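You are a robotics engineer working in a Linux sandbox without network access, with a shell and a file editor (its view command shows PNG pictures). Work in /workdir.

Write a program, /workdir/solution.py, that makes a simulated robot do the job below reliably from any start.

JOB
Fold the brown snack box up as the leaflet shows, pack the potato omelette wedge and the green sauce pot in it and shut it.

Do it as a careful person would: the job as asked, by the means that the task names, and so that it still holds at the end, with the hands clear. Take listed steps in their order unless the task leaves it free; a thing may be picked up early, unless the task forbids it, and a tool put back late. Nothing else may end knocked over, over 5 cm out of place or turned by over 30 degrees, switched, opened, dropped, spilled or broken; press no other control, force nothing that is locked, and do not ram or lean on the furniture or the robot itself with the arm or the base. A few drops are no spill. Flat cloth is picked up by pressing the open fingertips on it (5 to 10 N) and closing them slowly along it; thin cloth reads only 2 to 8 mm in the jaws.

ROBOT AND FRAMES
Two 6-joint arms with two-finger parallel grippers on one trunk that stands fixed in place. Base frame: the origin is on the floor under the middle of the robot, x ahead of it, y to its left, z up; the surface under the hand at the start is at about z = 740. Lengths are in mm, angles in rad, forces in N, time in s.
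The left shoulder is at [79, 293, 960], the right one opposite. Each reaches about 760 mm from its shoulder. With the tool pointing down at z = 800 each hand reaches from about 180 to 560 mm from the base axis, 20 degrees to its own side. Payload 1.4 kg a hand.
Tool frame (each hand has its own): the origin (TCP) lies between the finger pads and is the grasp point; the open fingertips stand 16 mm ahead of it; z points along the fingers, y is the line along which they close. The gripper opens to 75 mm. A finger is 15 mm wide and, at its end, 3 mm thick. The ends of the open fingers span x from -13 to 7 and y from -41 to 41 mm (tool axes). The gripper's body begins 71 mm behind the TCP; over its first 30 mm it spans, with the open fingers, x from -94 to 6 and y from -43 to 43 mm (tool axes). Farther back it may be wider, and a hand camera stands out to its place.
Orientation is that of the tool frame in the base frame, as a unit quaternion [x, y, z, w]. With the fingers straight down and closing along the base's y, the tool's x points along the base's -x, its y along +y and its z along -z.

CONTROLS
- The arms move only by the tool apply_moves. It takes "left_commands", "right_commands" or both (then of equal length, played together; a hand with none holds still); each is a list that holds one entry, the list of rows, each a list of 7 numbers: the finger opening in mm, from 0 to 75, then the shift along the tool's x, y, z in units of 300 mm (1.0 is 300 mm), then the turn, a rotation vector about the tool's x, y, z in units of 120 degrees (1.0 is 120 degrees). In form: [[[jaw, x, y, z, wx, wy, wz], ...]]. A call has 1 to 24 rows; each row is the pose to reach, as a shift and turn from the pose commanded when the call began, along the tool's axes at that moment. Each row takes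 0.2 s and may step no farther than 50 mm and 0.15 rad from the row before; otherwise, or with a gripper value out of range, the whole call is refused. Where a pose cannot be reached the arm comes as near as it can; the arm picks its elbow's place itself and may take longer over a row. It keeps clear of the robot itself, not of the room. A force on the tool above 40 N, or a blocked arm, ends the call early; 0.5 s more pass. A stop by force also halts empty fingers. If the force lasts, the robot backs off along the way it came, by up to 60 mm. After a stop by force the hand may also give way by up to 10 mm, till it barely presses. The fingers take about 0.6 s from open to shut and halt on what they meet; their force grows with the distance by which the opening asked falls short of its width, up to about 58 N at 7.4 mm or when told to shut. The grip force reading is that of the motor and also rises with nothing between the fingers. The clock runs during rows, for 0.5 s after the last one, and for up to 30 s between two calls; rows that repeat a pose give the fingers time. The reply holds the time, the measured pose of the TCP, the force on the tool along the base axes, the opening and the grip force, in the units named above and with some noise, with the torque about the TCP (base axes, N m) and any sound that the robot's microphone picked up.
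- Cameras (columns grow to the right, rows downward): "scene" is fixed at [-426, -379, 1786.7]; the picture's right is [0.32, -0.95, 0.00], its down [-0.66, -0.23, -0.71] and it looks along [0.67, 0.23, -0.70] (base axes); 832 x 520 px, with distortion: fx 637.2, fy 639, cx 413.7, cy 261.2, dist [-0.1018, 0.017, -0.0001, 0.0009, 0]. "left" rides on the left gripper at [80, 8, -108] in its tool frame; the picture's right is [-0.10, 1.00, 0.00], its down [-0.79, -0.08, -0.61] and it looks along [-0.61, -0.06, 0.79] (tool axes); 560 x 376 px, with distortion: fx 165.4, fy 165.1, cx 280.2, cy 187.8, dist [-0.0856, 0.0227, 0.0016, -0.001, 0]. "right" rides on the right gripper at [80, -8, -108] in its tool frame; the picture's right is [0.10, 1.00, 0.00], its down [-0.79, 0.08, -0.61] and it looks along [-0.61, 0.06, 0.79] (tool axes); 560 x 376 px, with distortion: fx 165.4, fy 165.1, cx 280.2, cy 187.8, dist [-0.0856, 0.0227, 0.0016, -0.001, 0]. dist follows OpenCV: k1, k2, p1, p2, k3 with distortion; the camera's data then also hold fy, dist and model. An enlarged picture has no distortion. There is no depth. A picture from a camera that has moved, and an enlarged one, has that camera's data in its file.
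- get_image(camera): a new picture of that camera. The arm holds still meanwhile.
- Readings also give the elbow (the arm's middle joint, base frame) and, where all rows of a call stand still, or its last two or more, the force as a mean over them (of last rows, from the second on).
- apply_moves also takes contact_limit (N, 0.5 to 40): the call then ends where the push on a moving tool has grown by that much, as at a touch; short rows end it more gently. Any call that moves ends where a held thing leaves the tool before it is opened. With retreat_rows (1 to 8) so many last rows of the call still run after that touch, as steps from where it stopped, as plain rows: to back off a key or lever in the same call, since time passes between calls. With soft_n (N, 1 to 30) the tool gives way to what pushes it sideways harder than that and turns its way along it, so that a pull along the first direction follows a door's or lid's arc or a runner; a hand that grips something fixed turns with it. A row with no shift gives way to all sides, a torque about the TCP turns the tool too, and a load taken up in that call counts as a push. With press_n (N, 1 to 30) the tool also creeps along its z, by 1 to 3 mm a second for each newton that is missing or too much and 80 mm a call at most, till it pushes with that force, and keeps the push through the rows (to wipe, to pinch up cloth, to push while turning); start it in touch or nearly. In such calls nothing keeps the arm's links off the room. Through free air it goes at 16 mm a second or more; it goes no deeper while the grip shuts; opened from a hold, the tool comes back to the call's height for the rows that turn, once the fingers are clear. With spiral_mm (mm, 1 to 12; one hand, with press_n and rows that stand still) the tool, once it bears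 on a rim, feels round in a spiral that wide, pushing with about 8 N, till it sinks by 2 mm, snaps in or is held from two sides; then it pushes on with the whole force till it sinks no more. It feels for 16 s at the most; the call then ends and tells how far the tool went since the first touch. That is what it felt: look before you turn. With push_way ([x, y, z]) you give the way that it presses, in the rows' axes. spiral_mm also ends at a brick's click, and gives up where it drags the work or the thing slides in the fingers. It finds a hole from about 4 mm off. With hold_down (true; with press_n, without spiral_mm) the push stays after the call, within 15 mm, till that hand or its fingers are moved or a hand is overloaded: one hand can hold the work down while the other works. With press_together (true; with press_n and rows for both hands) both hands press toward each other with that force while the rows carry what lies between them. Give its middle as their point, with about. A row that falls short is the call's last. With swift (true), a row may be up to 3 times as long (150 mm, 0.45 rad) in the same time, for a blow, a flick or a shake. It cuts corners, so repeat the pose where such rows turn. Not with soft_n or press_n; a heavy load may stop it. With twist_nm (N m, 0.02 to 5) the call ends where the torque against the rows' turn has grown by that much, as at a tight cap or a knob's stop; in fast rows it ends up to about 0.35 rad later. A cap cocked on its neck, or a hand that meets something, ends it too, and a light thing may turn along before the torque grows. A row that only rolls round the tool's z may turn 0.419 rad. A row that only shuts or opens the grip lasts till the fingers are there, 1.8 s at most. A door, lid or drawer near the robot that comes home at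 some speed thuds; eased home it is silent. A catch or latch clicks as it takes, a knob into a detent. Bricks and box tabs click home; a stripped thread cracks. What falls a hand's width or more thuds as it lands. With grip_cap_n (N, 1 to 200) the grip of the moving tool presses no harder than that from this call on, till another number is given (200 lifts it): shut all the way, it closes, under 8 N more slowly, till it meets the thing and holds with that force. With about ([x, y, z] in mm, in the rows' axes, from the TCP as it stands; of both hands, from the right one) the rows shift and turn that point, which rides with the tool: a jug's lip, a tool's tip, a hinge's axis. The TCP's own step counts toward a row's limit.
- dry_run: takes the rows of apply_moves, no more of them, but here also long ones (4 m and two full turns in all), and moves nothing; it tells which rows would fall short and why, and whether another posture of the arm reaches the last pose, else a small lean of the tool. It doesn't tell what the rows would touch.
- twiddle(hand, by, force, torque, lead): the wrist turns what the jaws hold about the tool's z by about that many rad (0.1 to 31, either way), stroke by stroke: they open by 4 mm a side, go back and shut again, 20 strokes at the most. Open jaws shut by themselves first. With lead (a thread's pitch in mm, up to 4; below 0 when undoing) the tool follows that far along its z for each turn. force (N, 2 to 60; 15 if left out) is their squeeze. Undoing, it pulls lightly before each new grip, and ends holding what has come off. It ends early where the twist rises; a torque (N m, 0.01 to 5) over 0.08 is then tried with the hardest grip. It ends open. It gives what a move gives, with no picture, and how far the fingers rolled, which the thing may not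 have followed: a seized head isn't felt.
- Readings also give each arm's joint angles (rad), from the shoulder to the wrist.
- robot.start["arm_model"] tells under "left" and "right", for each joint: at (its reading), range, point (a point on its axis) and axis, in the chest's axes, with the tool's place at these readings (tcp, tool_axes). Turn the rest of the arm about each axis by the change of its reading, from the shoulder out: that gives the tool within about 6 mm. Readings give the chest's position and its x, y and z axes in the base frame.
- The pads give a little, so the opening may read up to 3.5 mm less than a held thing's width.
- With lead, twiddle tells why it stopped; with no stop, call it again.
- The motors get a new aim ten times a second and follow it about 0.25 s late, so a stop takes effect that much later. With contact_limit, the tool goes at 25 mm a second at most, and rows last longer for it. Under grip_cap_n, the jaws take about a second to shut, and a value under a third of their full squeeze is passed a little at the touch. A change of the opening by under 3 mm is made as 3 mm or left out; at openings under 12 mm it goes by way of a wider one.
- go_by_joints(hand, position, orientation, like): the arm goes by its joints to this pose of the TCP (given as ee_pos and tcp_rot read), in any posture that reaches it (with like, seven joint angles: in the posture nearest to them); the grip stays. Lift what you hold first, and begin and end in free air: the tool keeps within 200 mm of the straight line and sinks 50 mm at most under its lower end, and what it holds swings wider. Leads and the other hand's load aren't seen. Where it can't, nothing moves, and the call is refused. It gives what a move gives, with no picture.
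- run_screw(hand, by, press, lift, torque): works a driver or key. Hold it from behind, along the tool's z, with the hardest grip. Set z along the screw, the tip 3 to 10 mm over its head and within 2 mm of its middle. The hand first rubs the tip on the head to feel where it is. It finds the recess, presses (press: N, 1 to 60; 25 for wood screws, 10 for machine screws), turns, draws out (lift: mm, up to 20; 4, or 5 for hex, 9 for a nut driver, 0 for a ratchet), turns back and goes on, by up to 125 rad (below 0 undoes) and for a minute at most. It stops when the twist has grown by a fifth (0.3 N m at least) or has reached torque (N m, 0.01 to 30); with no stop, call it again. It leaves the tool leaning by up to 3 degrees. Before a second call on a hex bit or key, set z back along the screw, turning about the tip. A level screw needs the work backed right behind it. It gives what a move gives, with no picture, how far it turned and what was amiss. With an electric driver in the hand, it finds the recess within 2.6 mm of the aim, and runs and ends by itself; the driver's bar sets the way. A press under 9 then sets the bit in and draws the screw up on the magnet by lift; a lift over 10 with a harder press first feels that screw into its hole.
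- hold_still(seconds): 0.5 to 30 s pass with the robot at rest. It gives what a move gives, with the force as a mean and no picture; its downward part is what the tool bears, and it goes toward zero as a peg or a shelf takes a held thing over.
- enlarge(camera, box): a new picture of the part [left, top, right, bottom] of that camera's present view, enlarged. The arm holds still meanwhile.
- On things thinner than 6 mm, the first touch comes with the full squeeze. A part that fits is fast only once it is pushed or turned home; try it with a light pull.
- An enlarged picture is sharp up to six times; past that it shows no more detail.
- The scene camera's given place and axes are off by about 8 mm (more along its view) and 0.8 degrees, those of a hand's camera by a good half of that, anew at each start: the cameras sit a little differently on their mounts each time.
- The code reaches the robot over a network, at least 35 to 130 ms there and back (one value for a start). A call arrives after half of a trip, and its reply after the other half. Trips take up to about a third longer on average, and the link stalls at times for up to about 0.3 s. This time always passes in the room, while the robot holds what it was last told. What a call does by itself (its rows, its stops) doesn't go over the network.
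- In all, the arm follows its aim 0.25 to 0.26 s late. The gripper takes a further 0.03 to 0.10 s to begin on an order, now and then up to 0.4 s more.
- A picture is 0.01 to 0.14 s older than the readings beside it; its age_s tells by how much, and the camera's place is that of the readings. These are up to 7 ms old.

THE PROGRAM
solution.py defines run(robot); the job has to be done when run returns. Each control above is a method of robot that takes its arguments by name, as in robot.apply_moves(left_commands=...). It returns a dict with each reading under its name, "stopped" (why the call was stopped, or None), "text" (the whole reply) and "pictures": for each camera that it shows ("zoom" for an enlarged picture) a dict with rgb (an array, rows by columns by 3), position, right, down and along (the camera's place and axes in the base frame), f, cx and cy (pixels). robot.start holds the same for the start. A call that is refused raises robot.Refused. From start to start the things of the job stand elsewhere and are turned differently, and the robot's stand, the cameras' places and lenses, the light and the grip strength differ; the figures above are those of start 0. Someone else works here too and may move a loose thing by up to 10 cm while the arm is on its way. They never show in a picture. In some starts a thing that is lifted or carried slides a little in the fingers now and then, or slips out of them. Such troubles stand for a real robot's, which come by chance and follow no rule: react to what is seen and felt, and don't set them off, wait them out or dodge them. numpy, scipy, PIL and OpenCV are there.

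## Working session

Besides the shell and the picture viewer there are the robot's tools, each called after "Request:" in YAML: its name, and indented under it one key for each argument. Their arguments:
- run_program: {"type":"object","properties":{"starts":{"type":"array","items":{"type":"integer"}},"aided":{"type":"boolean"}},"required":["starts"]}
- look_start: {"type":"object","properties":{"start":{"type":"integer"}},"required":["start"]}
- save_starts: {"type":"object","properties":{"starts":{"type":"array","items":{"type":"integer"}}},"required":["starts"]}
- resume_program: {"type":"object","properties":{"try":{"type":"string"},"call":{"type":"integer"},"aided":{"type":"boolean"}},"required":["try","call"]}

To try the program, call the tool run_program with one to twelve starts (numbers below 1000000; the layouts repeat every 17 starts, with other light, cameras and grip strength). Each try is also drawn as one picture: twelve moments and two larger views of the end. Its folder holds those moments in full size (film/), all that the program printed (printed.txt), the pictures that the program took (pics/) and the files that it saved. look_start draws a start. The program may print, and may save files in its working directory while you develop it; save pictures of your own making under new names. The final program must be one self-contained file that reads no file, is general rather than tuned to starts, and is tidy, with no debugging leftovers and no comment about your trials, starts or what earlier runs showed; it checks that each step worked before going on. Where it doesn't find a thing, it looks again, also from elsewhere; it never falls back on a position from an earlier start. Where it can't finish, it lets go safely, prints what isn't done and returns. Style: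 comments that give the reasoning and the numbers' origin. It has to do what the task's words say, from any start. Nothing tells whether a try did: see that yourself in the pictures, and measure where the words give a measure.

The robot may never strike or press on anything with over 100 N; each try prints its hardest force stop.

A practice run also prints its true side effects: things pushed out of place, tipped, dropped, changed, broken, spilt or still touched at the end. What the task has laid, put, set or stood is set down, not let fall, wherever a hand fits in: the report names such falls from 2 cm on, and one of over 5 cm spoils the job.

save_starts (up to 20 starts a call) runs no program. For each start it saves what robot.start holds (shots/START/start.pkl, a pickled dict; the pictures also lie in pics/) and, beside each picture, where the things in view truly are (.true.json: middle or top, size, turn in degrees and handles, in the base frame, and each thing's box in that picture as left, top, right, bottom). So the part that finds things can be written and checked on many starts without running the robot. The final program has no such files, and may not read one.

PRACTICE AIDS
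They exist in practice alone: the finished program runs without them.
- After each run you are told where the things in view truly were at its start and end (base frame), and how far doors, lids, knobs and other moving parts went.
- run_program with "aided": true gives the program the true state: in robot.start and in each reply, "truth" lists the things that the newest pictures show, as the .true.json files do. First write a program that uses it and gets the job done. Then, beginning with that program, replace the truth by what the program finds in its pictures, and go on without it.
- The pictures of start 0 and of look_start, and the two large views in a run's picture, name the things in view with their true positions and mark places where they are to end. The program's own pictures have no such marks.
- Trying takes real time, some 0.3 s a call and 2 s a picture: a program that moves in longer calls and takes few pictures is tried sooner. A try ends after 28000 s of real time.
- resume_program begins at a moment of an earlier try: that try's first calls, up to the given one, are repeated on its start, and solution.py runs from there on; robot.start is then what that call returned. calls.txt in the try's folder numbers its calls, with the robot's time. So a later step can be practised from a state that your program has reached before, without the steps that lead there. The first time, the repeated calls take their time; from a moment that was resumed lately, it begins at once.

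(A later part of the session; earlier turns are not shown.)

```bash
cd /workdir/src; cat d_eyes.py
```

```text
# ------------------------------------------------------------------ pictures

def small(d):
    return pose(d[:3], rot(d[3:]))


def colours_of(rgb):
    """Yellowness, redness and brightness; the first two are ratios of the channels, which shade does not change."""
    red, green, blue = np.moveaxis(np.log(cv2.GaussianBlur(rgb.astype('f4'), (0, 0), .7) + 8), -1, 0)
    return np.dstack([2 * green - red - blue, red - green, green])


class View:
    """One picture of a hand camera, with the posture in which it was taken."""

    def __init__(self, picture, arm, mate):
        self.arm, self.q, self.slack = arm, arm.q.copy(), arm.slack(arm.q, arm.way)
        told = pose(picture['position'], nearest_rotation([picture[k] for k in ('right', 'down', 'along')]))
        self.mount = inv(arm.nominal(arm.q)[0] @ CAMERA) @ told
        self.focal = np.array([picture['f'], picture.get('fy', picture['f'])])
        self.centre = np.array([picture['cx'], picture['cy']]) - .5
        self.lens = picture.get('dist', np.zeros(5))
        self.size = np.array(picture['rgb'].shape[1::-1])
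        self.colours = colours_of(picture['rgb'])
        # Spheres that stand for whatever of the robot may be in the way.
        self.spheres = np.r_[hand_points(FINE, arm.tips(), arm.opening), arm_points(mate, mate.tips(), mate.opening)]
        self.radii = np.r_[FINE[:, 3] + 3, ARM_RADII + 15]

    def moved(self, T):
        """The view that this camera would have with the shut fingertips at that pose."""
        view = copy.copy(self)
        view.q, view.slack = self.arm.posture(T)[0], 0
        view.spheres, view.radii = hand_points(FINE, T, 0), FINE[:, 3] + 6
        return view

    def camera(self, errors=None):
        errors = self.arm.errors if errors is None else errors
        return self.arm.real(self.q, errors, self.slack)[0] @ CAMERA @ small(errors[6:12]) @ self.mount

    def pixels(self, points):
        """Project points given in the camera's axes."""
        x, y = np.moveaxis(np.clip(points[..., :2] / np.maximum(points[..., 2:], 1e-3), -2.6, 2.6), -1, 0)
        k1, k2, p1, p2, k3 = self.lens
        r = x * x + y * y
        scale = 1 + r * (k1 + r * (k2 + r * k3)) + 2 * (p1 * y + p2 * x)
        return np.stack([x * scale + p2 * r, y * scale + p1 * r], -1) * self.focal + self.centre

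    def within(self, pixels, margin=2):
        return ((pixels > margin) & (pixels < self.size - 1 - margin)).all(-1)

    def read(self, pixels):
        return cv2.remap(self.colours, pixels.astype('f4'), None, cv2.INTER_LINEAR, borderMode=cv2.BORDER_REPLICATE)

    def unhidden(self, points):
        """Whether the robot leaves the line of sight to these points free."""
        eye = self.camera()[:3, 3]
        rays, offsets = points - eye, self.spheres - eye
        along, length = unit(rays) @ offsets.T, norm(rays)[..., None]
        hit = (along > 0) & (along < length) & ((offsets ** 2).sum(1) - along ** 2 < self.radii ** 2)
        beam = [eye[0] + rays[..., 0] * np.clip((z - eye[2]) / (rays[..., 2] - 1e-9), 0, 1) for z in (793, 859)]
        return ~hit[..., norm(offsets) > 55].any(-1) & (np.minimum(*beam) > 176)

    def sample(self, points):
        """The colours at a grid of points in the base frame, and which of them are in sight."""
        local = apply(inv(self.camera()), points)
        pixels = self.pixels(local)
        return self.read(pixels), self.within(pixels) & (local[..., 2] > 20) & self.unhidden(points)


# Each of these turns yellowness and redness, relative to the card's, into 1 for yes and -1 for no.
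def like_card(yellow, red, light):
    return 1.8 - np.maximum(abs(yellow) / .03, abs(red) / .05)


def like_drawing(yellow, red, light):
    return (yellow + .06) / .025


def like_floor(yellow, red, light):
    return (red - yellow - .18) / .04


def like_pot(yellow, red, light):
    return np.minimum(yellow - .05, -.2 - red) / .08


def like_wedge(yellow, red, light):
    return np.minimum(np.minimum(yellow + red - .11, red - .03), (light + .55) / 3) / .05


def agreement(views, evidence, points):
    """The evidence at a grid of points, as a mean over the views that see them; 0 where none does."""
    total = count = 0
    for view in views:
        colours, seen = view.sample(points)
        total = total + seen * np.clip(evidence(*np.moveaxis(colours - view.arm.card, -1, 0)), -1, 1)
        count = count + seen
    return (total / np.maximum(count, 1)).astype('f4')


def table_grid(middle, reach, cell):
    ticks = np.arange(-reach, reach + cell / 2, cell)
    return np.stack(np.meshgrid(middle[0] + ticks, middle[1] + ticks, [TABLE], indexing='ij'), -1)[:, :, 0]


def match(views, evidence, pattern, middle, reach, cell, yaws):
    """Slide and turn a pattern of (x, y, z, weight) over the table; give the best pose and its score.

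    The score is 1 where all of the pattern is seen and agrees.
    """
    rim = math.ceil(norm(pattern[:, :2]).max() / cell)
    grid = table_grid(middle, cell * (reach // cell + rim), cell)
    levels = {z: agreement(views, evidence, grid + z * UP) for z in np.unique(pattern[:, 2])}
    best = None, -1
    for yaw in yaws:
        score = 0
        for z, level in levels.items():
            own, kernel = pattern[pattern[:, 2] == z], np.zeros((2 * rim + 1,) * 2, 'f4')
            np.add.at(kernel, tuple(np.rint(own[:, :3] @ turn(z=yaw)[:2].T / cell).astype(int).T + rim), own[:, 3])
            score = score + cv2.matchTemplate(level, kernel, cv2.TM_CCORR) / abs(pattern[:, 3]).sum()
        score = cv2.GaussianBlur(score, (3, 3), .7)
        if score.max() > best[1]:
            peak = np.add(np.unravel_index(score.argmax(), score.shape), rim)
            best = on_table(*grid[tuple(peak)][:2], yaw), score.max()
    return best


def outline_pattern(polygons, z, band, cell):
    """A pattern that asks for the colour inside the polygons and against it in a band around them."""
    half = math.ceil((max(abs(p[:, :2]).max() for p in polygons) + band) / cell) + 1
    inside = np.zeros((2 * half + 1,) * 2, 'u1')
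    for polygon in polygons:
        cv2.fillPoly(inside, [np.rint((polygon[:, 1::-1] / cell + half) * 16).astype(int)], 1, shift=4)
    outside = (cv2.distanceTransform(1 - inside, cv2.DIST_L2, 5) * cell <= band) & (inside == 0)
    cells = np.argwhere(inside | outside)
    return np.c_[(cells - half) * cell, np.full(len(cells), z), 2.0 * inside[tuple(cells.T)] - 1]


def box_pattern(angles):
    """Points all over the panels, at heights rounded to 20 mm."""
    points, frames = [], panel_frames(angles)
    for name, corners in OUTLINES.items():
        grid = np.meshgrid(*(np.arange(low + 4, high, 10) for low, high in zip(corners.min(0), corners.max(0))), [0])
        points.append(apply(frames[name], np.stack(grid, -1).reshape(-1, 3)))
    x, y, z = np.concatenate(points).T
    return np.c_[x, y, 20 * np.round(z / 20), np.ones(len(x))]


# ------------------------------------------------------------------ the box's edges in a picture

def edge_points(spacing=5):
    """Points along all outlines: panel, the crease that they lie on (0 for a cut edge), x, y, direction."""
    points = []
    for index, (name, corners) in enumerate(OUTLINES.items()):
        own = [k for k, other in enumerate(NAMES) if k and name in (other, PANELS[other][0])]
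        for a, b in zip(corners, np.roll(corners, -1, 0)):
            for along in np.linspace(3, norm(b - a) - 3, int(norm(b - a) / spacing)) if norm(b - a) > 12 else ():
                p = a + unit(b - a) * along
                crease = [k for k in own if abs(np.dot(p - PANELS[NAMES[k]][1], PANELS[NAMES[k]][2])) < .1]
                tab = 2 * (p[1] > 188 and 27 < abs(p[0]) < 62)  # the inner wall's two tabs stand out by 2
                points.append((index, max(crease, default=0), p[0], p[1] + tab, *unit(b - a)))
    return np.array(points)


EDGES = edge_points()
EDGE_PANEL, EDGE_CREASE = EDGES[:, :2].astype(int).T


def folded(frames, panels, points):
    return apply(np.array(list(frames.values()))[panels], points[:, None])[:, 0]


def panel_hits(frames, eye, points):
    """For each panel, how far along the line from the eye (0) to each point (1) it is met; inf for a miss."""
    hits = np.full((len(frames), len(points)), np.inf)
    for k, (name, frame) in enumerate(frames.items()):
        start = apply(inv(frame), eye)
        rays = apply(inv(frame), points) - start
        part = (CARD / 2 - start[2]) / (rays[:, 2] + 1e-9)
        offsets = (start[:2] + part[:, None] * rays[:, :2])[:, None] - OUTLINES[name]
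        sides = np.roll(OUTLINES[name], -1, 0) - OUTLINES[name]
        inside = (sides[:, 0] * offsets[..., 1] >= sides[:, 1] * offsets[..., 0]).all(1) & (part > 0)
        hits[k, inside] = part[inside]
    return hits


def silhouette(view, box, angles):
    """The edge points with no card before or behind them: panel, place on the blank, pixel, outward normal."""
    frames, to_camera = panel_frames(angles), inv(view.camera()) @ box
    eye, R = inv(to_camera)[:3, 3], np.array(list(frames.values()))[EDGE_PANEL, :3, :3]
    blank = np.c_[EDGES[:, 2:4], np.full(len(EDGES), CARD / 2)]
    P, along, face = folded(frames, EDGE_PANEL, blank), (R[..., :2] @ EDGES[:, 4:, None])[..., 0], R[..., 2]
    outward, side, reach = np.cross(along, face), unit(np.cross(along, P - eye)), norm(P - eye)
    facing = (side * outward).sum(1)
    side *= np.sign(facing)[:, None]
    blank[:, 2] += np.sign((side * face).sum(1)) * CARD / 2  # of the card's two faces, the one that shows outermost
    local = apply(to_camera, folded(frames, EDGE_PANEL, blank))
    pixels = view.pixels(local)
    normals = unit((view.pixels(local + along @ to_camera[:3, :3].T) - pixels)[:, ::-1] * [1, -1])
    normals *= np.sign(((view.pixels(local + side @ to_camera[:3, :3].T) - pixels) * normals).sum(1))[:, None]
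    bend = np.abs([99] + [angles[name] for name in CREASES])[EDGE_CREASE]
    use = np.flatnonzero((local[:, 2] > 15) & view.within(pixels, 4) & (abs(facing) > .1) & (bend > 25))
    beyond = P[use] + side[use] * np.maximum(2.5, 3 * reach[use] / view.focal[0])[:, None]
    hits = panel_hits(frames, eye, np.r_[beyond, P[use] + side[use] * 1.2]).min(0).reshape(2, -1)
    use = use[np.isinf(hits).all(0) & view.unhidden(apply(box, P[use]))]
    return EDGE_PANEL[use], blank[use], pixels[use], normals[use]


def find_edges(view, pixels, normals, reach):
    """Search along each normal for the step from card to something less yellow: its offset, and if found."""
    steps = np.arange(-reach - 4, reach + 5.0)
    line = pixels[:, None] + steps[:, None] * normals[:, None]
    C = sum(view.read(line + k * normals[:, None, ::-1] * [1, -1]) for k in range(-2, 3)) / 5 - view.arm.card
    inner, outer = (C[:, :-8] + C[:, 1:-7] + C[:, 2:-6]) / 3, (C[:, 6:-2] + C[:, 7:-1] + C[:, 8:]) / 3
    drop = inner[..., 0] - outer[..., 0]
    # The table is 0.1 less yellow than the card; the robot's black parts are told by their darkness.
    good = (drop > .045) & (abs(inner[..., 0] - .03) < .1) & (inner[..., 2] > -1.2) & (outer[..., 2] > inner[..., 2] - .9)
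    strength = good * view.within(line[:, 4:-4]) * np.minimum(drop, .2) * (1 - .4 * (steps[4:-4] / reach) ** 2)
    rows, peak = np.arange(len(C)), strength.argmax(1)
    # Sub-pixel place: how much of the window around the peak has the card's colour.
    profile = (C[rows[:, None], peak[:, None] + np.arange(9)] * ((inner - outer)[rows, peak] * [1, 2, 0])[:, None]).sum(-1)
    low, high = profile[:, 7:].mean(1, keepdims=True), profile[:, :2].mean(1, keepdims=True)
    share = np.clip((profile[:, 1:8] - low) / (high - low + 1e-9), -.2, 1.2)
    return steps[4:-4][peak] + share.sum(1) - 3.5, strength[rows, peak] > 0


# The filter's state: both arms' errors, the box's x, y and yaw, and the creases' angles.
ARM_PART, BOX_PART, ANGLE_PART = (np.arange(18), np.arange(18, 36)), np.arange(36, 39), np.arange(39, 49)
JITTER = np.array([.3] * 3 + [.0012] * 3)  # what the arm model misses at each picture: mm and rad


class Eyes(Planner):
    """Keeps the estimates of the arms, the box and the things up to date from pictures."""

    def __init__(self, robot):
        super().__init__(robot)
        self.spread = np.diag(np.r_[ERROR_SPREAD, ERROR_SPREAD, [30, 30, 6], [.01] * 10] ** 2)

    def snap(self, arm):
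        arm.view = View(self.robot.get_image(camera=arm.name)['pictures'][arm.name], arm, self.other(arm))
        return arm.view

    def state(self):
        return np.r_[self.arms[0].errors, self.arms[1].errors, flat(self.box), [self.angles[n] for n in CREASES]]

    def set_state(self, x):
        for arm, part in zip(self.arms, ARM_PART):
            before = arm.real(arm.q_aim)[0]
            arm.errors = x[part]
            arm.aim = arm.real(arm.q_aim)[0] @ inv(before) @ arm.aim
        self.box, self.angles = on_table(*x[BOX_PART]), dict(zip(CREASES, x[ANGLE_PART]))

    def doubt(self, part, spread):
        self.spread[part, part] += np.square(spread)

    def expect(self, **creases):
        self.angles = {**self.angles, **creases}

    def fit(self, view, reaches=(14, 8, 4, 3)):
        """One iterated Kalman update from the box's silhouette; gives the edges that agree and those looked for."""
        start, x = np.r_[self.state(), np.zeros(6)], np.r_[self.state(), np.zeros(6)]
        prior = np.diag(np.r_[np.zeros(49), JITTER ** -2.0])
        prior[:49, :49] = np.linalg.inv(self.spread)
        own = ARM_PART[view.arm is self.arms[1]]

        def camera(x):
            return small(x[49:]) @ inv(view.camera(x[own])) @ on_table(*x[BOX_PART])

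        def points(x):
            return folded(panel_frames(dict(zip(CREASES, x[ANGLE_PART]))), panels, blank)

        def misses(to_camera, P):
            return ((view.pixels(apply(to_camera, P)) - seen) * normals).sum(1)

        for reach in reaches:
            panels, blank, pixels, normals = silhouette(view, view.camera() @ camera(x), dict(zip(CREASES, x[ANGLE_PART])))
            sought = len(panels)
            if sought < 8:
                return 0, sought
            offsets, found = find_edges(view, pixels, normals, reach)
            panels, blank, normals = panels[found], blank[found], normals[found]
            seen, to_camera, P = pixels[found] + offsets[found, None] * normals, camera(x), points(x)
            miss, J = misses(to_camera, P), np.zeros((len(P), len(x)))
            for k in np.r_[own, 36:55]:
                moved = x + 1e-5 * (np.arange(len(x)) == k)
                J[:, k] = ((misses(to_camera, points(moved)) if k in ANGLE_PART else misses(camera(moved), P)) - miss) / 1e-5
            step = np.zeros(len(x))
            for scale in reach / 2 / 1.5 ** np.arange(4) + .2:
                # An edge point is good to about 1 px; those far beyond the shrinking scale lose their say.
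                weight = 1 / (1 + ((miss + J @ step) / scale) ** 2) ** 2
                information = J.T @ (J * weight[:, None]) + prior
                step = -np.linalg.solve(information, J.T @ (weight * miss) + prior @ (x - start))
            x += step
        self.set_state(x[:49])
        self.spread = np.linalg.inv(information)[:49, :49]
        return (abs(miss + J @ step) < 1.2).sum(), sought

    def telling(self, view, names):
        """The information (per square degree) that the silhouette in a view would give on these creases."""
        panels, blank, pixels, normals = silhouette(view, self.box, self.angles)
        to_camera, moves = inv(view.camera()) @ self.box, np.zeros((len(panels), len(names)))
        for k, name in enumerate(names if len(panels) else ()):
            points = folded(panel_frames({**self.angles, name: self.angles[name] + 1}), panels, blank)
            moves[:, k] = ((view.pixels(apply(to_camera, points)) - pixels) * normals).sum(1)
        return moves[view.within(pixels, 20)].T @ moves[view.within(pixels, 20)]

    def find_blank(self, views):
        # Each camera has its own colour cast, so all colours are taken relative to the card's. The blank
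        # covers about a fifth of the table in front of the robot and is the yellowest large thing there.
        for arm in self.arms:
            samples = [view.sample(table_grid((450, 0), 280, 8)) for view in views if view.arm is arm]
            colours = np.concatenate([colours[seen] for colours, seen in samples])
            ranks = np.argsort(colours[:, 0])[int(.87 * len(colours)):int(.95 * len(colours))]
            arm.card = np.median(colours[ranks], 0)
        pattern = outline_pattern(list(OUTLINES.values()), 0, 0, 8)
        self.box, score = match(views, like_card, pattern, (400, -80), 320, 8, range(0, 360, 5))
        return score

    def find_leaflet(self, views):
        """By its three rows of three drawings; w is the height along the leaning sheet."""
        pattern = [(u + du, .452 * w + dy, .892 * w, weight) for w in (50, 140, 222) for dy in (-5, 5)
                   for columns, spots, weight in (((-135, 0, 133), (-16, -8, 0, 8, 16), 1), ((-200, -68, 66, 198), (-6, 6), -1))
                   for u in columns for du in spots]
        pattern += [(u + du, .452 * w, .892 * w, -1) for w in (7, 98, 275) for u in (-135, 0, 133) for du in (-16, -8, 0, 8, 16)]
        leaflet, score = match(views, like_drawing, np.array(pattern), (620, -200), 420, 7, range(-200, 20, 3))
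        self.leaflet = leaflet if score > .3 else None
        return score

    def find_table_edge(self, views):
        """The straight line near the box with most of the red floor just before it and least just behind it."""
        grid = table_grid(self.box[:3, 3], 360, 4)
        floor, best = np.maximum(agreement(views, like_floor, grid), 0).ravel(), -1
        for angle in range(-70, 71):
            inward = np.array([cosd(angle), sind(angle)])
            counts, depths = np.histogram((grid[..., :2] @ inward).ravel(), inward @ self.box[:2, 3] + np.arange(-400, 40, 4), weights=floor)
            step = np.correlate(counts, [1] * 5 + [-1] * 5)
            if step.max() > best:
                best, self.edge = step.max(), (inward, depths[step.argmax() + 5])

    def find_thing(self, name, views, middle, reach, base=0):
        """Look for the pot by its green label or for the wedge; base is the height that it stands on."""
        evidence, yaws, size = (like_pot, [0], .8) if name == 'pot' else (like_wedge, range(0, 360, 3), .95)
        cell = 4 if reach > 150 else 1.5
        pattern = outline_pattern([FOOTPRINT[name] * size], base + HEIGHT[name], 8, cell)
        place, score = match(views, evidence, pattern, middle, reach, cell, yaws)
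        self.things.pop(name, None)
        if score > .3:
            self.things[name] = shift(place, base * UP)
        return score

    def follow(self, views, shifted=1):
        """Fit the box to new pictures; if its edges are not where they were, search around for it."""
        self.doubt(BOX_PART, np.multiply([2, 2, .5], shifted))
        before = self.state(), self.spread
        agree, sought = np.sum([self.fit(view) for view in views], 0)
        if agree < .75 * sought:
            first = self.state(), self.spread
            self.set_state(before[0])
            self.spread = before[1].copy()
            self.doubt(BOX_PART, [15, 15, 5])
            x, y, yaw = flat(self.box)
            self.box = match(views, like_card, box_pattern(self.angles), (x, y), 130, 8, yaw + np.arange(-40, 41, 5))[0]
            second = np.sum([self.fit(view, (22, 14, 8, 4, 3)) for view in views], 0)
            if second[0] > 1.15 * agree + 5:
                return second
            self.set_state(first[0])
            self.spread = first[1]
        return agree, sought

    def scan(self, views, name, low, high):
        """Try a crease at all angles in a range, and keep the one whose outline is best borne out."""
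        def support(angle):
            total = 0
            for view in views:
                _, _, pixels, normals = silhouette(view, self.box, {**self.angles, name: angle})
                if len(pixels):
                    offsets, found = find_edges(view, pixels, normals, 5)
                    total += (found * 1.6 / (1 + (offsets / 3) ** 2) - .6).sum()
            return total - .02 * abs(angle - self.angles[name])

        self.angles[name] = max(np.arange(low, high + 1, 4.0), key=support)
```

```bash
cd /workdir/src; cat f_hands.py
```

```text
# ------------------------------------------------------------------ looking, placing and carrying

# Where both arms reach the box most freely: x, y and yaw; and how far from there counts as one unit.
EASY_PLACE, EASY_RANGE = np.array([394, -63, -20]), np.array([45, 60, 22])
# For each thing: its width between the pads, and a squeeze that carries it without a dent.
GRIP = {'pot': (52, 8), 'wedge': (41, 3)}


class Hands(Eyes):
    """What all the steps share: looks, presses, and making room."""

    def __init__(self, robot):
        super().__init__(robot)
        self.overview = []  # the last pictures of the whole table
        self.latched = False
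        self.packed = set()
        self.load = None  # while a thing is in the air: the arm and the pose in which it took it

    def in_base(self, path):
        waypoints = [w if isinstance(w, tuple) else (w,) for w in path]
        return [(self.box @ w[0], *w[1:2], *(self.box[:3, :3] @ push for push in w[2:])) for w in waypoints]

    def move(self, arm, path, **options):
        """As go, for a path in the box frame."""
        self.go(arm, self.in_base(path), **options)

    def tips_in_box(self, arm):
        return apply(inv(self.box), arm.tips()[:3, 3])

    def survey(self):
        """Three pictures of the table from each hand, taken from above the leaflet's top."""
        self.overview = []
        for arm in self.arms:
            self.go_home(arm)
        for arm in self.arms:
            for joints in ((), (.45, 0, 1.3, 1.2), (.75, .1, 1.3, 1.48)):
                self.travel(arm, self.raised(arm, *joints), 75)
                self.overview.append(self.snap(arm))
            self.go_home(arm)

    def calibrate(self, arm, count=9):
        """Picture the flat blank from postures that differ as much as can be: this shows the arm's errors."""
        chance, weights = np.random.default_rng(0), [2, 1, 1, 1.5, 1.5, 1]
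        T = pose(apply(self.box, chance.uniform([-150, -170, 85], [150, 170, 170], (2000, 3))), ANY[chance.integers(len(ANY), size=2000)])
        eye, (q, spare, _) = (T @ CAMERA)[:, :3, 3], arm.posture(T)
        target = eye + T[:, :3, 2] * ((TABLE - eye[:, 2]) / T[:, 2, 2])[:, None]
        good = (spare > 20) & (self.free_room(arm, T, 0) > 35) & (norm(target - self.box[:3, 3]) < 130)
        T, q, chosen = T[good], q[good] * weights, []
        while len(chosen) < min(count, len(q)):
            chosen.append(np.argmax(norm(q[:, None] - np.r_[q[chosen], [q.mean(0)]]).min(1)))
        while chosen:
            nearest = chosen.pop(np.argmin(abs(q[chosen] - arm.q * weights).max(1)))
            self.travel(arm, T[nearest], 0)
            self.follow([self.snap(arm)], 0)
        self.go_home(arm)

    def viewpoints(self, arm, target, count):
        """Reachable poses all round a point in the box frame that have it in the free part of the picture."""
        chance = np.random.default_rng(0)
        R = ANY[chance.integers(len(ANY), size=1500)]
        # The fingers hide the picture's lower middle, so the point may lie up to 50 degrees to either side of them.
        rays = unit(np.c_[chance.uniform([-.55, -1.2], [-.12, 1.2], (len(R), 2)), np.ones(len(R))])
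        eyes = target - (R @ rays[..., None])[..., 0] * chance.uniform(190, 330, (len(R), 1))
        T = pose(eyes - R @ CAMERA[:3, 3], R)
        T = T[(T[:, 2, 3] > 40) & (arm.posture(self.box @ T)[1] > 15)]
        room = np.minimum(self.room(arm, self.box @ T, 0), box_room(T, 0, self.angles))
        return self.box @ T[room > 28][:count]

    def inspect(self, ranges, count=2, arm=None):
        """Measure the creases named in ranges, whose angles may be anywhere from low to high.

        The pictures are taken from where the outline tells most about them. Only the given arm moves, if any is.
        """
        names, views, options = list(ranges), [], []
        target = np.mean([corners.mean(0) for name, corners in zip(NAMES, panel_corners(self.angles)) if name in ranges], 0)
        for seer in [arm] if arm else self.arms:
            T = self.viewpoints(seer, target, 50)
            for T in T[self.from_other(seer, T, 0) > 15] if arm else T:
                options.append((seer, T, self.telling(seer.view.moved(T), names)))
        known = np.eye(len(names)) / 8 ** 2
        while options and len(views) < count:
            seer, T, told = options.pop(np.argmax([
                np.linalg.slogdet(known + told)[1] / len(names) - .12 * abs(seer.posture(T)[0] - seer.q).max() for seer, T, told in options]))
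            known = known + told
            if not arm:
                self.go_home(self.other(seer))
            self.travel(seer, T, 0)
            views.append(self.snap(seer))
            options = [option for option in options if norm((option[1] @ CAMERA - T @ CAMERA)[:3, 3]) > 90]
        self.measure(views, ranges)
        return views

    def measure(self, views, ranges):
        for name, (low, high) in ranges.items():
            self.scan(views, name, low, high)
        self.doubt(ANGLE_PART, [8 if name in ranges else .5 for name in CREASES])
        self.follow(views)

    def approach(self, arm, T, jaw):
        """Come to a stroke's first pose and look again, since the box may have been moved meanwhile."""
        before = self.box
        self.travel(arm, self.box @ T, jaw)
        self.follow([self.snap(arm)])
        if np.greater(distance(before, self.box), (14, .08)).any():
            raise Setback('the box is not where it was')

    def press(self, arm, path, jaw, force):
        self.approach(arm, path[0], jaw)
        T = path[1]
        self.move(arm, [shift(T, 8 * UP), shift(T, 4 * UP), T] + [(T, jaw, -part * force * UP) for part in (.3, .6, 1)])
        if abs(self.tips_in_box(arm)[2] - T[2, 3]) > 7:
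            raise Setback(f'the {arm.name} fingertips did not come down on the card')

    def let_up(self, arm):
        self.go(arm, [arm.aim, shift(arm.aim, 8 * UP)], hold=0)
        self.withdraw(arm)

    def grip_wall(self, arm, path):
        self.approach(arm, path[0], 34)
        self.move(arm, [path[1], (path[1], 0)], hold=5, grip_cap_n=25)
        if not 2.5 < arm.opening < 12:
            raise Setback('the front wall is not between the fingers')

    def let_go(self, arm, jaw=30):
        self.go(arm, [arm.aim, (arm.aim, jaw)], hold=3, grip_cap_n=200)
        self.withdraw(arm)

    def best_plan(self, box, demand, **options):
        """A demand lists alternatives, each the arguments of plan; either arm may take the lead."""
        return max((self.plan(arm, box, *choice, **options) for choice in demand for arm in self.arms),
                   key=lambda plan: plan.merit)

    def arrange(self, *demands):
        """Bring the box to where all the demands can be met, clear things away, and plan the first demand."""
        goal = self.placement(demands)
        on_the_way = [between(self.box, goal, part) for part in np.linspace(0, 1, 6)]
        for name in sorted(set(self.things) - self.packed):
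            footprint = apply(self.things[name], FOOTPRINT[name])
            without, beside = (self.best_plan(goal, demands[0], ignore=set(self.things) - there, effort=1).room
                               for there in (set(), {name}))
            if self.from_card(footprint, on_the_way).min() < 12 or beside < min(without, 6) - 3:
                self.park(name, on_the_way)
        for _ in range(5):
            if np.less(distance(self.box, goal), (9, .05)).all():
                break
            self.drag(goal)
        plan = self.best_plan(self.box, demands[0], ignore=self.packed)
        if plan.room < -8:
            raise Setback('there is no room for the hands')
        if len(plan.paths) == 1:
            self.go_home(self.other(plan.arm))
        return plan

    def from_card(self, points, boxes):
        """The least distance of points from any panel, with the box at any of these poses."""
        return np.min([panel_distance(name, box @ frame, points)
                       for box in boxes for name, frame in panel_frames(self.angles).items()], 0)

    def box_fits(self, boxes):
        """The room that the box has at these poses: off the leaflet and the beam, with its weight on the table."""
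        points = apply(boxes, folded(panel_frames(self.angles), EDGE_PANEL[::6], np.c_[EDGES[::6, 2:4], 0 * EDGES[::6, 0]]))
        weight = apply(boxes, [(x, y, 0) for x in (-70, 70) for y in (-55, 55)] + [(0, -150, 0)])
        return np.minimum(np.minimum(self.leaflet_distance(points) - 18, beam_distance(points) - 10).min(-1),
                          self.inside_edge(weight).min(-1))

    def placement(self, demands):
        """Where the box should lie for these demands, things aside."""
        def judge(box):
            plans = []
            for demand in demands:
                plans.append(self.best_plan(box, demand, ignore=self.things, effort=1))
                if plans[-1].room < -25:
                    return -999, plans[-1].room
            return sum(plan.merit for plan in plans), min(plan.room for plan in plans)

        now = flat(self.box)
        score, room = judge(self.box)
        if room >= 6 and norm((now - EASY_PLACE) / EASY_RANGE) < 2.5:
            return self.box
        places = EASY_PLACE + np.mgrid[-100:200:25, -180:240:30, -84:85:12].reshape(3, -1).T
        poses = [np.array([on_table(*place) for place in now + (places - now) * part]) for part in (1, .75, .5, .25)]
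        # The way there need be no clearer than where the box lies now.
        good = (self.box_fits(poses[0]) > 0) & (np.min([self.box_fits(T) for T in poses[1:]], 0) > min(self.box_fits(self.box), 0) - 3)
        cost = 2 * norm((places - EASY_PLACE) / EASY_RANGE) + .5 * norm((places - now) / EASY_RANGE) + 4
        best, enough = (score - 2 * norm((now - EASY_PLACE) / EASY_RANGE), room, self.box), 0
        for k in np.flatnonzero(good)[np.argsort(cost[good])][:260]:
            score, room = judge(poses[0][k])
            if score - cost[k] > best[0]:
                best = score - cost[k], room, poses[0][k]
            enough += best[1] >= 6
            if enough > 10:
                break
        return best[2]

    def drag(self, goal):
        """Slide the box: by its front wall once that is fast, till then under the open fingertips."""
        strokes = front_grips(self.angles) if self.latched else slides(self.angles)
        for part in (1, .5, .25):
            end, options = between(self.box, goal, part), []
            carried = inv(self.box) @ np.array([between(self.box, end, k) for k in (0, .33, .67, 1)])
            for arm in self.arms:
                T = self.box @ carried[:, None, None] @ strokes.T
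                q, spare, _ = arm.posture(T)
                room = np.minimum(np.minimum(spare, self.room(arm, T, strokes.jaw, self.packed)).min((0, 2)), strokes.room)
                room = np.where(abs(np.diff(q, axis=0)).max((0, 2, 3)) > 2, -99, room)
                room = np.minimum(room, self.inside_edge(T[:, :, 1, :3, 3]).min(0) - 45 * (not self.latched))
                best = np.argmax(merit(room) - 2 * strokes.cost)
                options.append((merit(room[best]) - 2 * strokes.cost[best], room[best], arm, strokes.T[best]))
            _, room, arm, path = max(options, key=lambda option: option[0])
            if room > 0:
                break
        else:
            raise Setback('no hand can slide the box')
        self.go_home(self.other(arm))
        if self.latched:
            self.grip_wall(arm, path)
        else:
            self.press(arm, path, 60, 14)
        start, grip, target = self.box, inv(self.box) @ arm.tips(), end @ inv(self.box) @ arm.aim
        push = np.zeros(3) if self.latched else 4.5 * unit(target[:3, 3] - arm.aim[:3, 3]) - 14 * UP
        self.go(arm, [(arm.aim, arm.jaw, push), (target, arm.jaw, push)], step=12, twist=.05, hold=2)
        # The soft arm trails or overshoots by what the friction differs from the push; make up for that once.
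        self.go(arm, [(shift(target, (end @ grip - arm.tips())[:3, 3] * [1, 1, 0]), arm.jaw, push)], step=5, hold=2)
        self.box = on_table(*flat(arm.tips() @ inv(grip)))
        self.doubt(BOX_PART, [6, 6, 3])
        self.things.update({name: self.box @ inv(start) @ self.things[name] for name in self.packed})
        arm.aim = shift(arm.aim, (arm.tips() - arm.aim)[:3, 3] * [1, 1, 0])
        if self.latched:
            self.let_go(arm)
        else:
            self.go(arm, [(arm.aim, 60, -10 * UP)], hold=0)
            self.let_up(arm)
        self.follow([self.snap(arm)])

    def park(self, name, boxes):
        """Set a thing aside, on this table and well clear of the box at all these poses."""
        grid = table_grid((520, 100), 240, 12)
        floor = cv2.dilate(agreement(self.overview, like_floor, grid), np.ones((9, 9), 'u1'))
        spots = grid[floor < .3]
        clear = [self.from_card(spots, boxes + [on_table(*EASY_PLACE)]), 1.5 * self.inside_edge(spots), self.leaflet_distance(spots)]
        clear += [norm(spots - place[:3, 3]) - 10 for other, place in self.things.items() if other != name]
        cost = .05 * norm(spots - [430, 170, TABLE]) - .25 * np.minimum(np.min(clear, 0), 115)
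        cost[np.min(clear, 0) < 55] = np.inf
        best = []
        while len(best) < 16 and cost.min() < np.inf:
            best.append((cost.min(), spots[cost.argmin()]))
            cost[norm(spots - best[-1][1]) < 45] = np.inf
        places = np.array([inv(self.box) @ on_table(*spot[:2], yaw) for _, spot in best for yaw in range(0, 360, 45)])
        if not best or not self.carry(name, places, np.repeat([cost for cost, _ in best], 8)):
            self.rake(name)

    def rake(self, name):
        """Draw a thing that no hand can grasp toward a shoulder, under a push of 3 N that leaves no dent."""
        place, options = self.things[name], []
        for arm in self.arms:
            toward = unit((arm.points[0] - place[:3, 3]) * [1, 1, 0])
            ways = [length * turn(z=angle) @ toward for length in (100, 50) for angle in (0, 25, -25, 50, -50, 75, -75)]
            for rank, way in enumerate(ways):
                track = place[:3, 3] + np.outer([.5, 1], way)
                clear = [self.from_card(track, [self.box]), self.leaflet_distance(track)]
                clear += [norm(track - T[:3, 3]) - 35 for other, T in self.things.items() if other != name]
                if np.min(clear) > 45:
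                    strokes = rakes(apply(inv(self.box), place[:3, 3] + HEIGHT[name] * UP), way @ self.box[:3, :3], self.angles)
                    (k, *_), (room, *_), (score, *_) = self.rate(arm, strokes, self.box, (name,))
                    options.append((score - rank, room, arm, strokes.T[k], way))
        _, room, arm, path, way = max(options, key=lambda option: option[0], default=(0, -99, None, None, None))
        if room < -3:
            raise Setback(f'no hand can reach the {name}')
        self.go_home(self.other(arm))
        self.travel(arm, self.box @ path[0], 0)
        self.check_thing(name, arm)
        push = self.box[:3, :3].T @ (1.5 * unit(way) - 3 * UP)
        self.move(arm, [shift(path[1], 6 * UP), path[1], (path[1], 0, -3 * UP)], step=10, hold=2)
        self.move(arm, [(path[1], 0, push), (path[2], 0, push), path[2], path[3]], step=8)
        self.find_thing(name, [self.snap(arm)], place[:3, 3] + way / 2, 120)
        raise Setback(f'the {name} had to be drawn nearer first')

    def check_thing(self, name, arm):
        """It may have been moved while the arm was on its way."""
        place = self.things[name]
        self.find_thing(name, [self.snap(arm)], place[:3, 3], 120, place[2, 3] - TABLE)
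        if name not in self.things or np.greater(distance(place, self.things[name]), (14, .25)).any():
            raise Setback(f'the {name} is not where it was')

    def carry(self, name, places, cost):
        """Take a thing to the best of these places in the box frame; False where no hand can."""
        (width, squeeze), G = GRIP[name], grasps(name)
        wide, T = min(width + 24, 75), inv(self.box) @ self.things[name] @ G
        height = 100 if self.angles['wall+'] > 20 else 50
        takes, options = Strokes([shift(T, height * UP), T], wide, [self.angles] * 2, cost=.05 * lean(G), tags=G), []
        for arm in self.arms:
            index, room, score = self.rate(arm, takes, self.box, (name,))
            grips = np.array([takes.tags[k] for k in index[room > -3]]).reshape(-1, 4, 4)
            if len(grips):
                T = (places @ grips[:, None]).reshape(-1, 4, 4)
                puts = Strokes([shift(T, height * UP), T], width + 10, [self.angles] * 2,
                               cost=(cost - score[room > -3, None]).ravel(), tags=list(np.ndindex(len(grips), len(places))))
                (k, *_), (room, *_), (score, *_) = self.rate(arm, puts, self.box, (name,))
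                if room > -3:
                    options.append((score, arm, grips[puts.tags[k][0]], places[puts.tags[k][1]]))
        if not options:
            return False
        _, arm, grip, place = max(options, key=lambda option: option[0])
        self.go_home(self.other(arm))
        self.take_up(arm, name, grip, height)
        self.travel(arm, shift(self.box @ place @ grip, height * UP), pace=.5)
        self.set_down(arm, name, place, grip)
        return True

    def take_up(self, arm, name, grip, height):
        (width, squeeze), place = GRIP[name], self.things[name]
        self.travel(arm, shift(place @ grip, max(height, 70) * UP), min(width + 24, 75))
        for hover in (34, 0):
            self.check_thing(name, arm)
            self.go(arm, [shift(self.things[name] @ grip, hover * UP)], step=12)
        self.go(arm, [(arm.aim, width + 8)])
        self.go(arm, [(arm.aim, 0)], hold=10, grip_cap_n=squeeze)
        if abs(arm.opening - width) > 12:
            raise Setback(f'the {name} is not between the fingers')
        self.load = arm, name, arm.aim
        del self.things[name]
        self.go(arm, [shift(arm.aim, 15 * UP), shift(arm.aim, height * UP)], step=12)

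    def set_down(self, arm, name, place, grip):
        before = self.box
        self.follow([self.snap(arm)])
        if np.greater(distance(before, self.box), (14, .08)).any() or arm.opening < GRIP[name][0] - 15:
            raise Setback(f'the box or the {name} is not where it was')
        self.move(arm, [shift(place @ grip, 20 * UP)], step=15, hold=0)
        self.move(arm, [shift(place @ grip, -UP)], step=5, hold=2)
        self.release_load(arm)
        self.things[name] = self.box @ place

    def release_load(self, arm):
        arm.jaw = arm.opening + 10
        self.go(arm, [arm.aim], hold=3, grip_cap_n=200)
        self.load = None
        self.go(arm, [shift(arm.aim, 100 * UP)], step=15)
```

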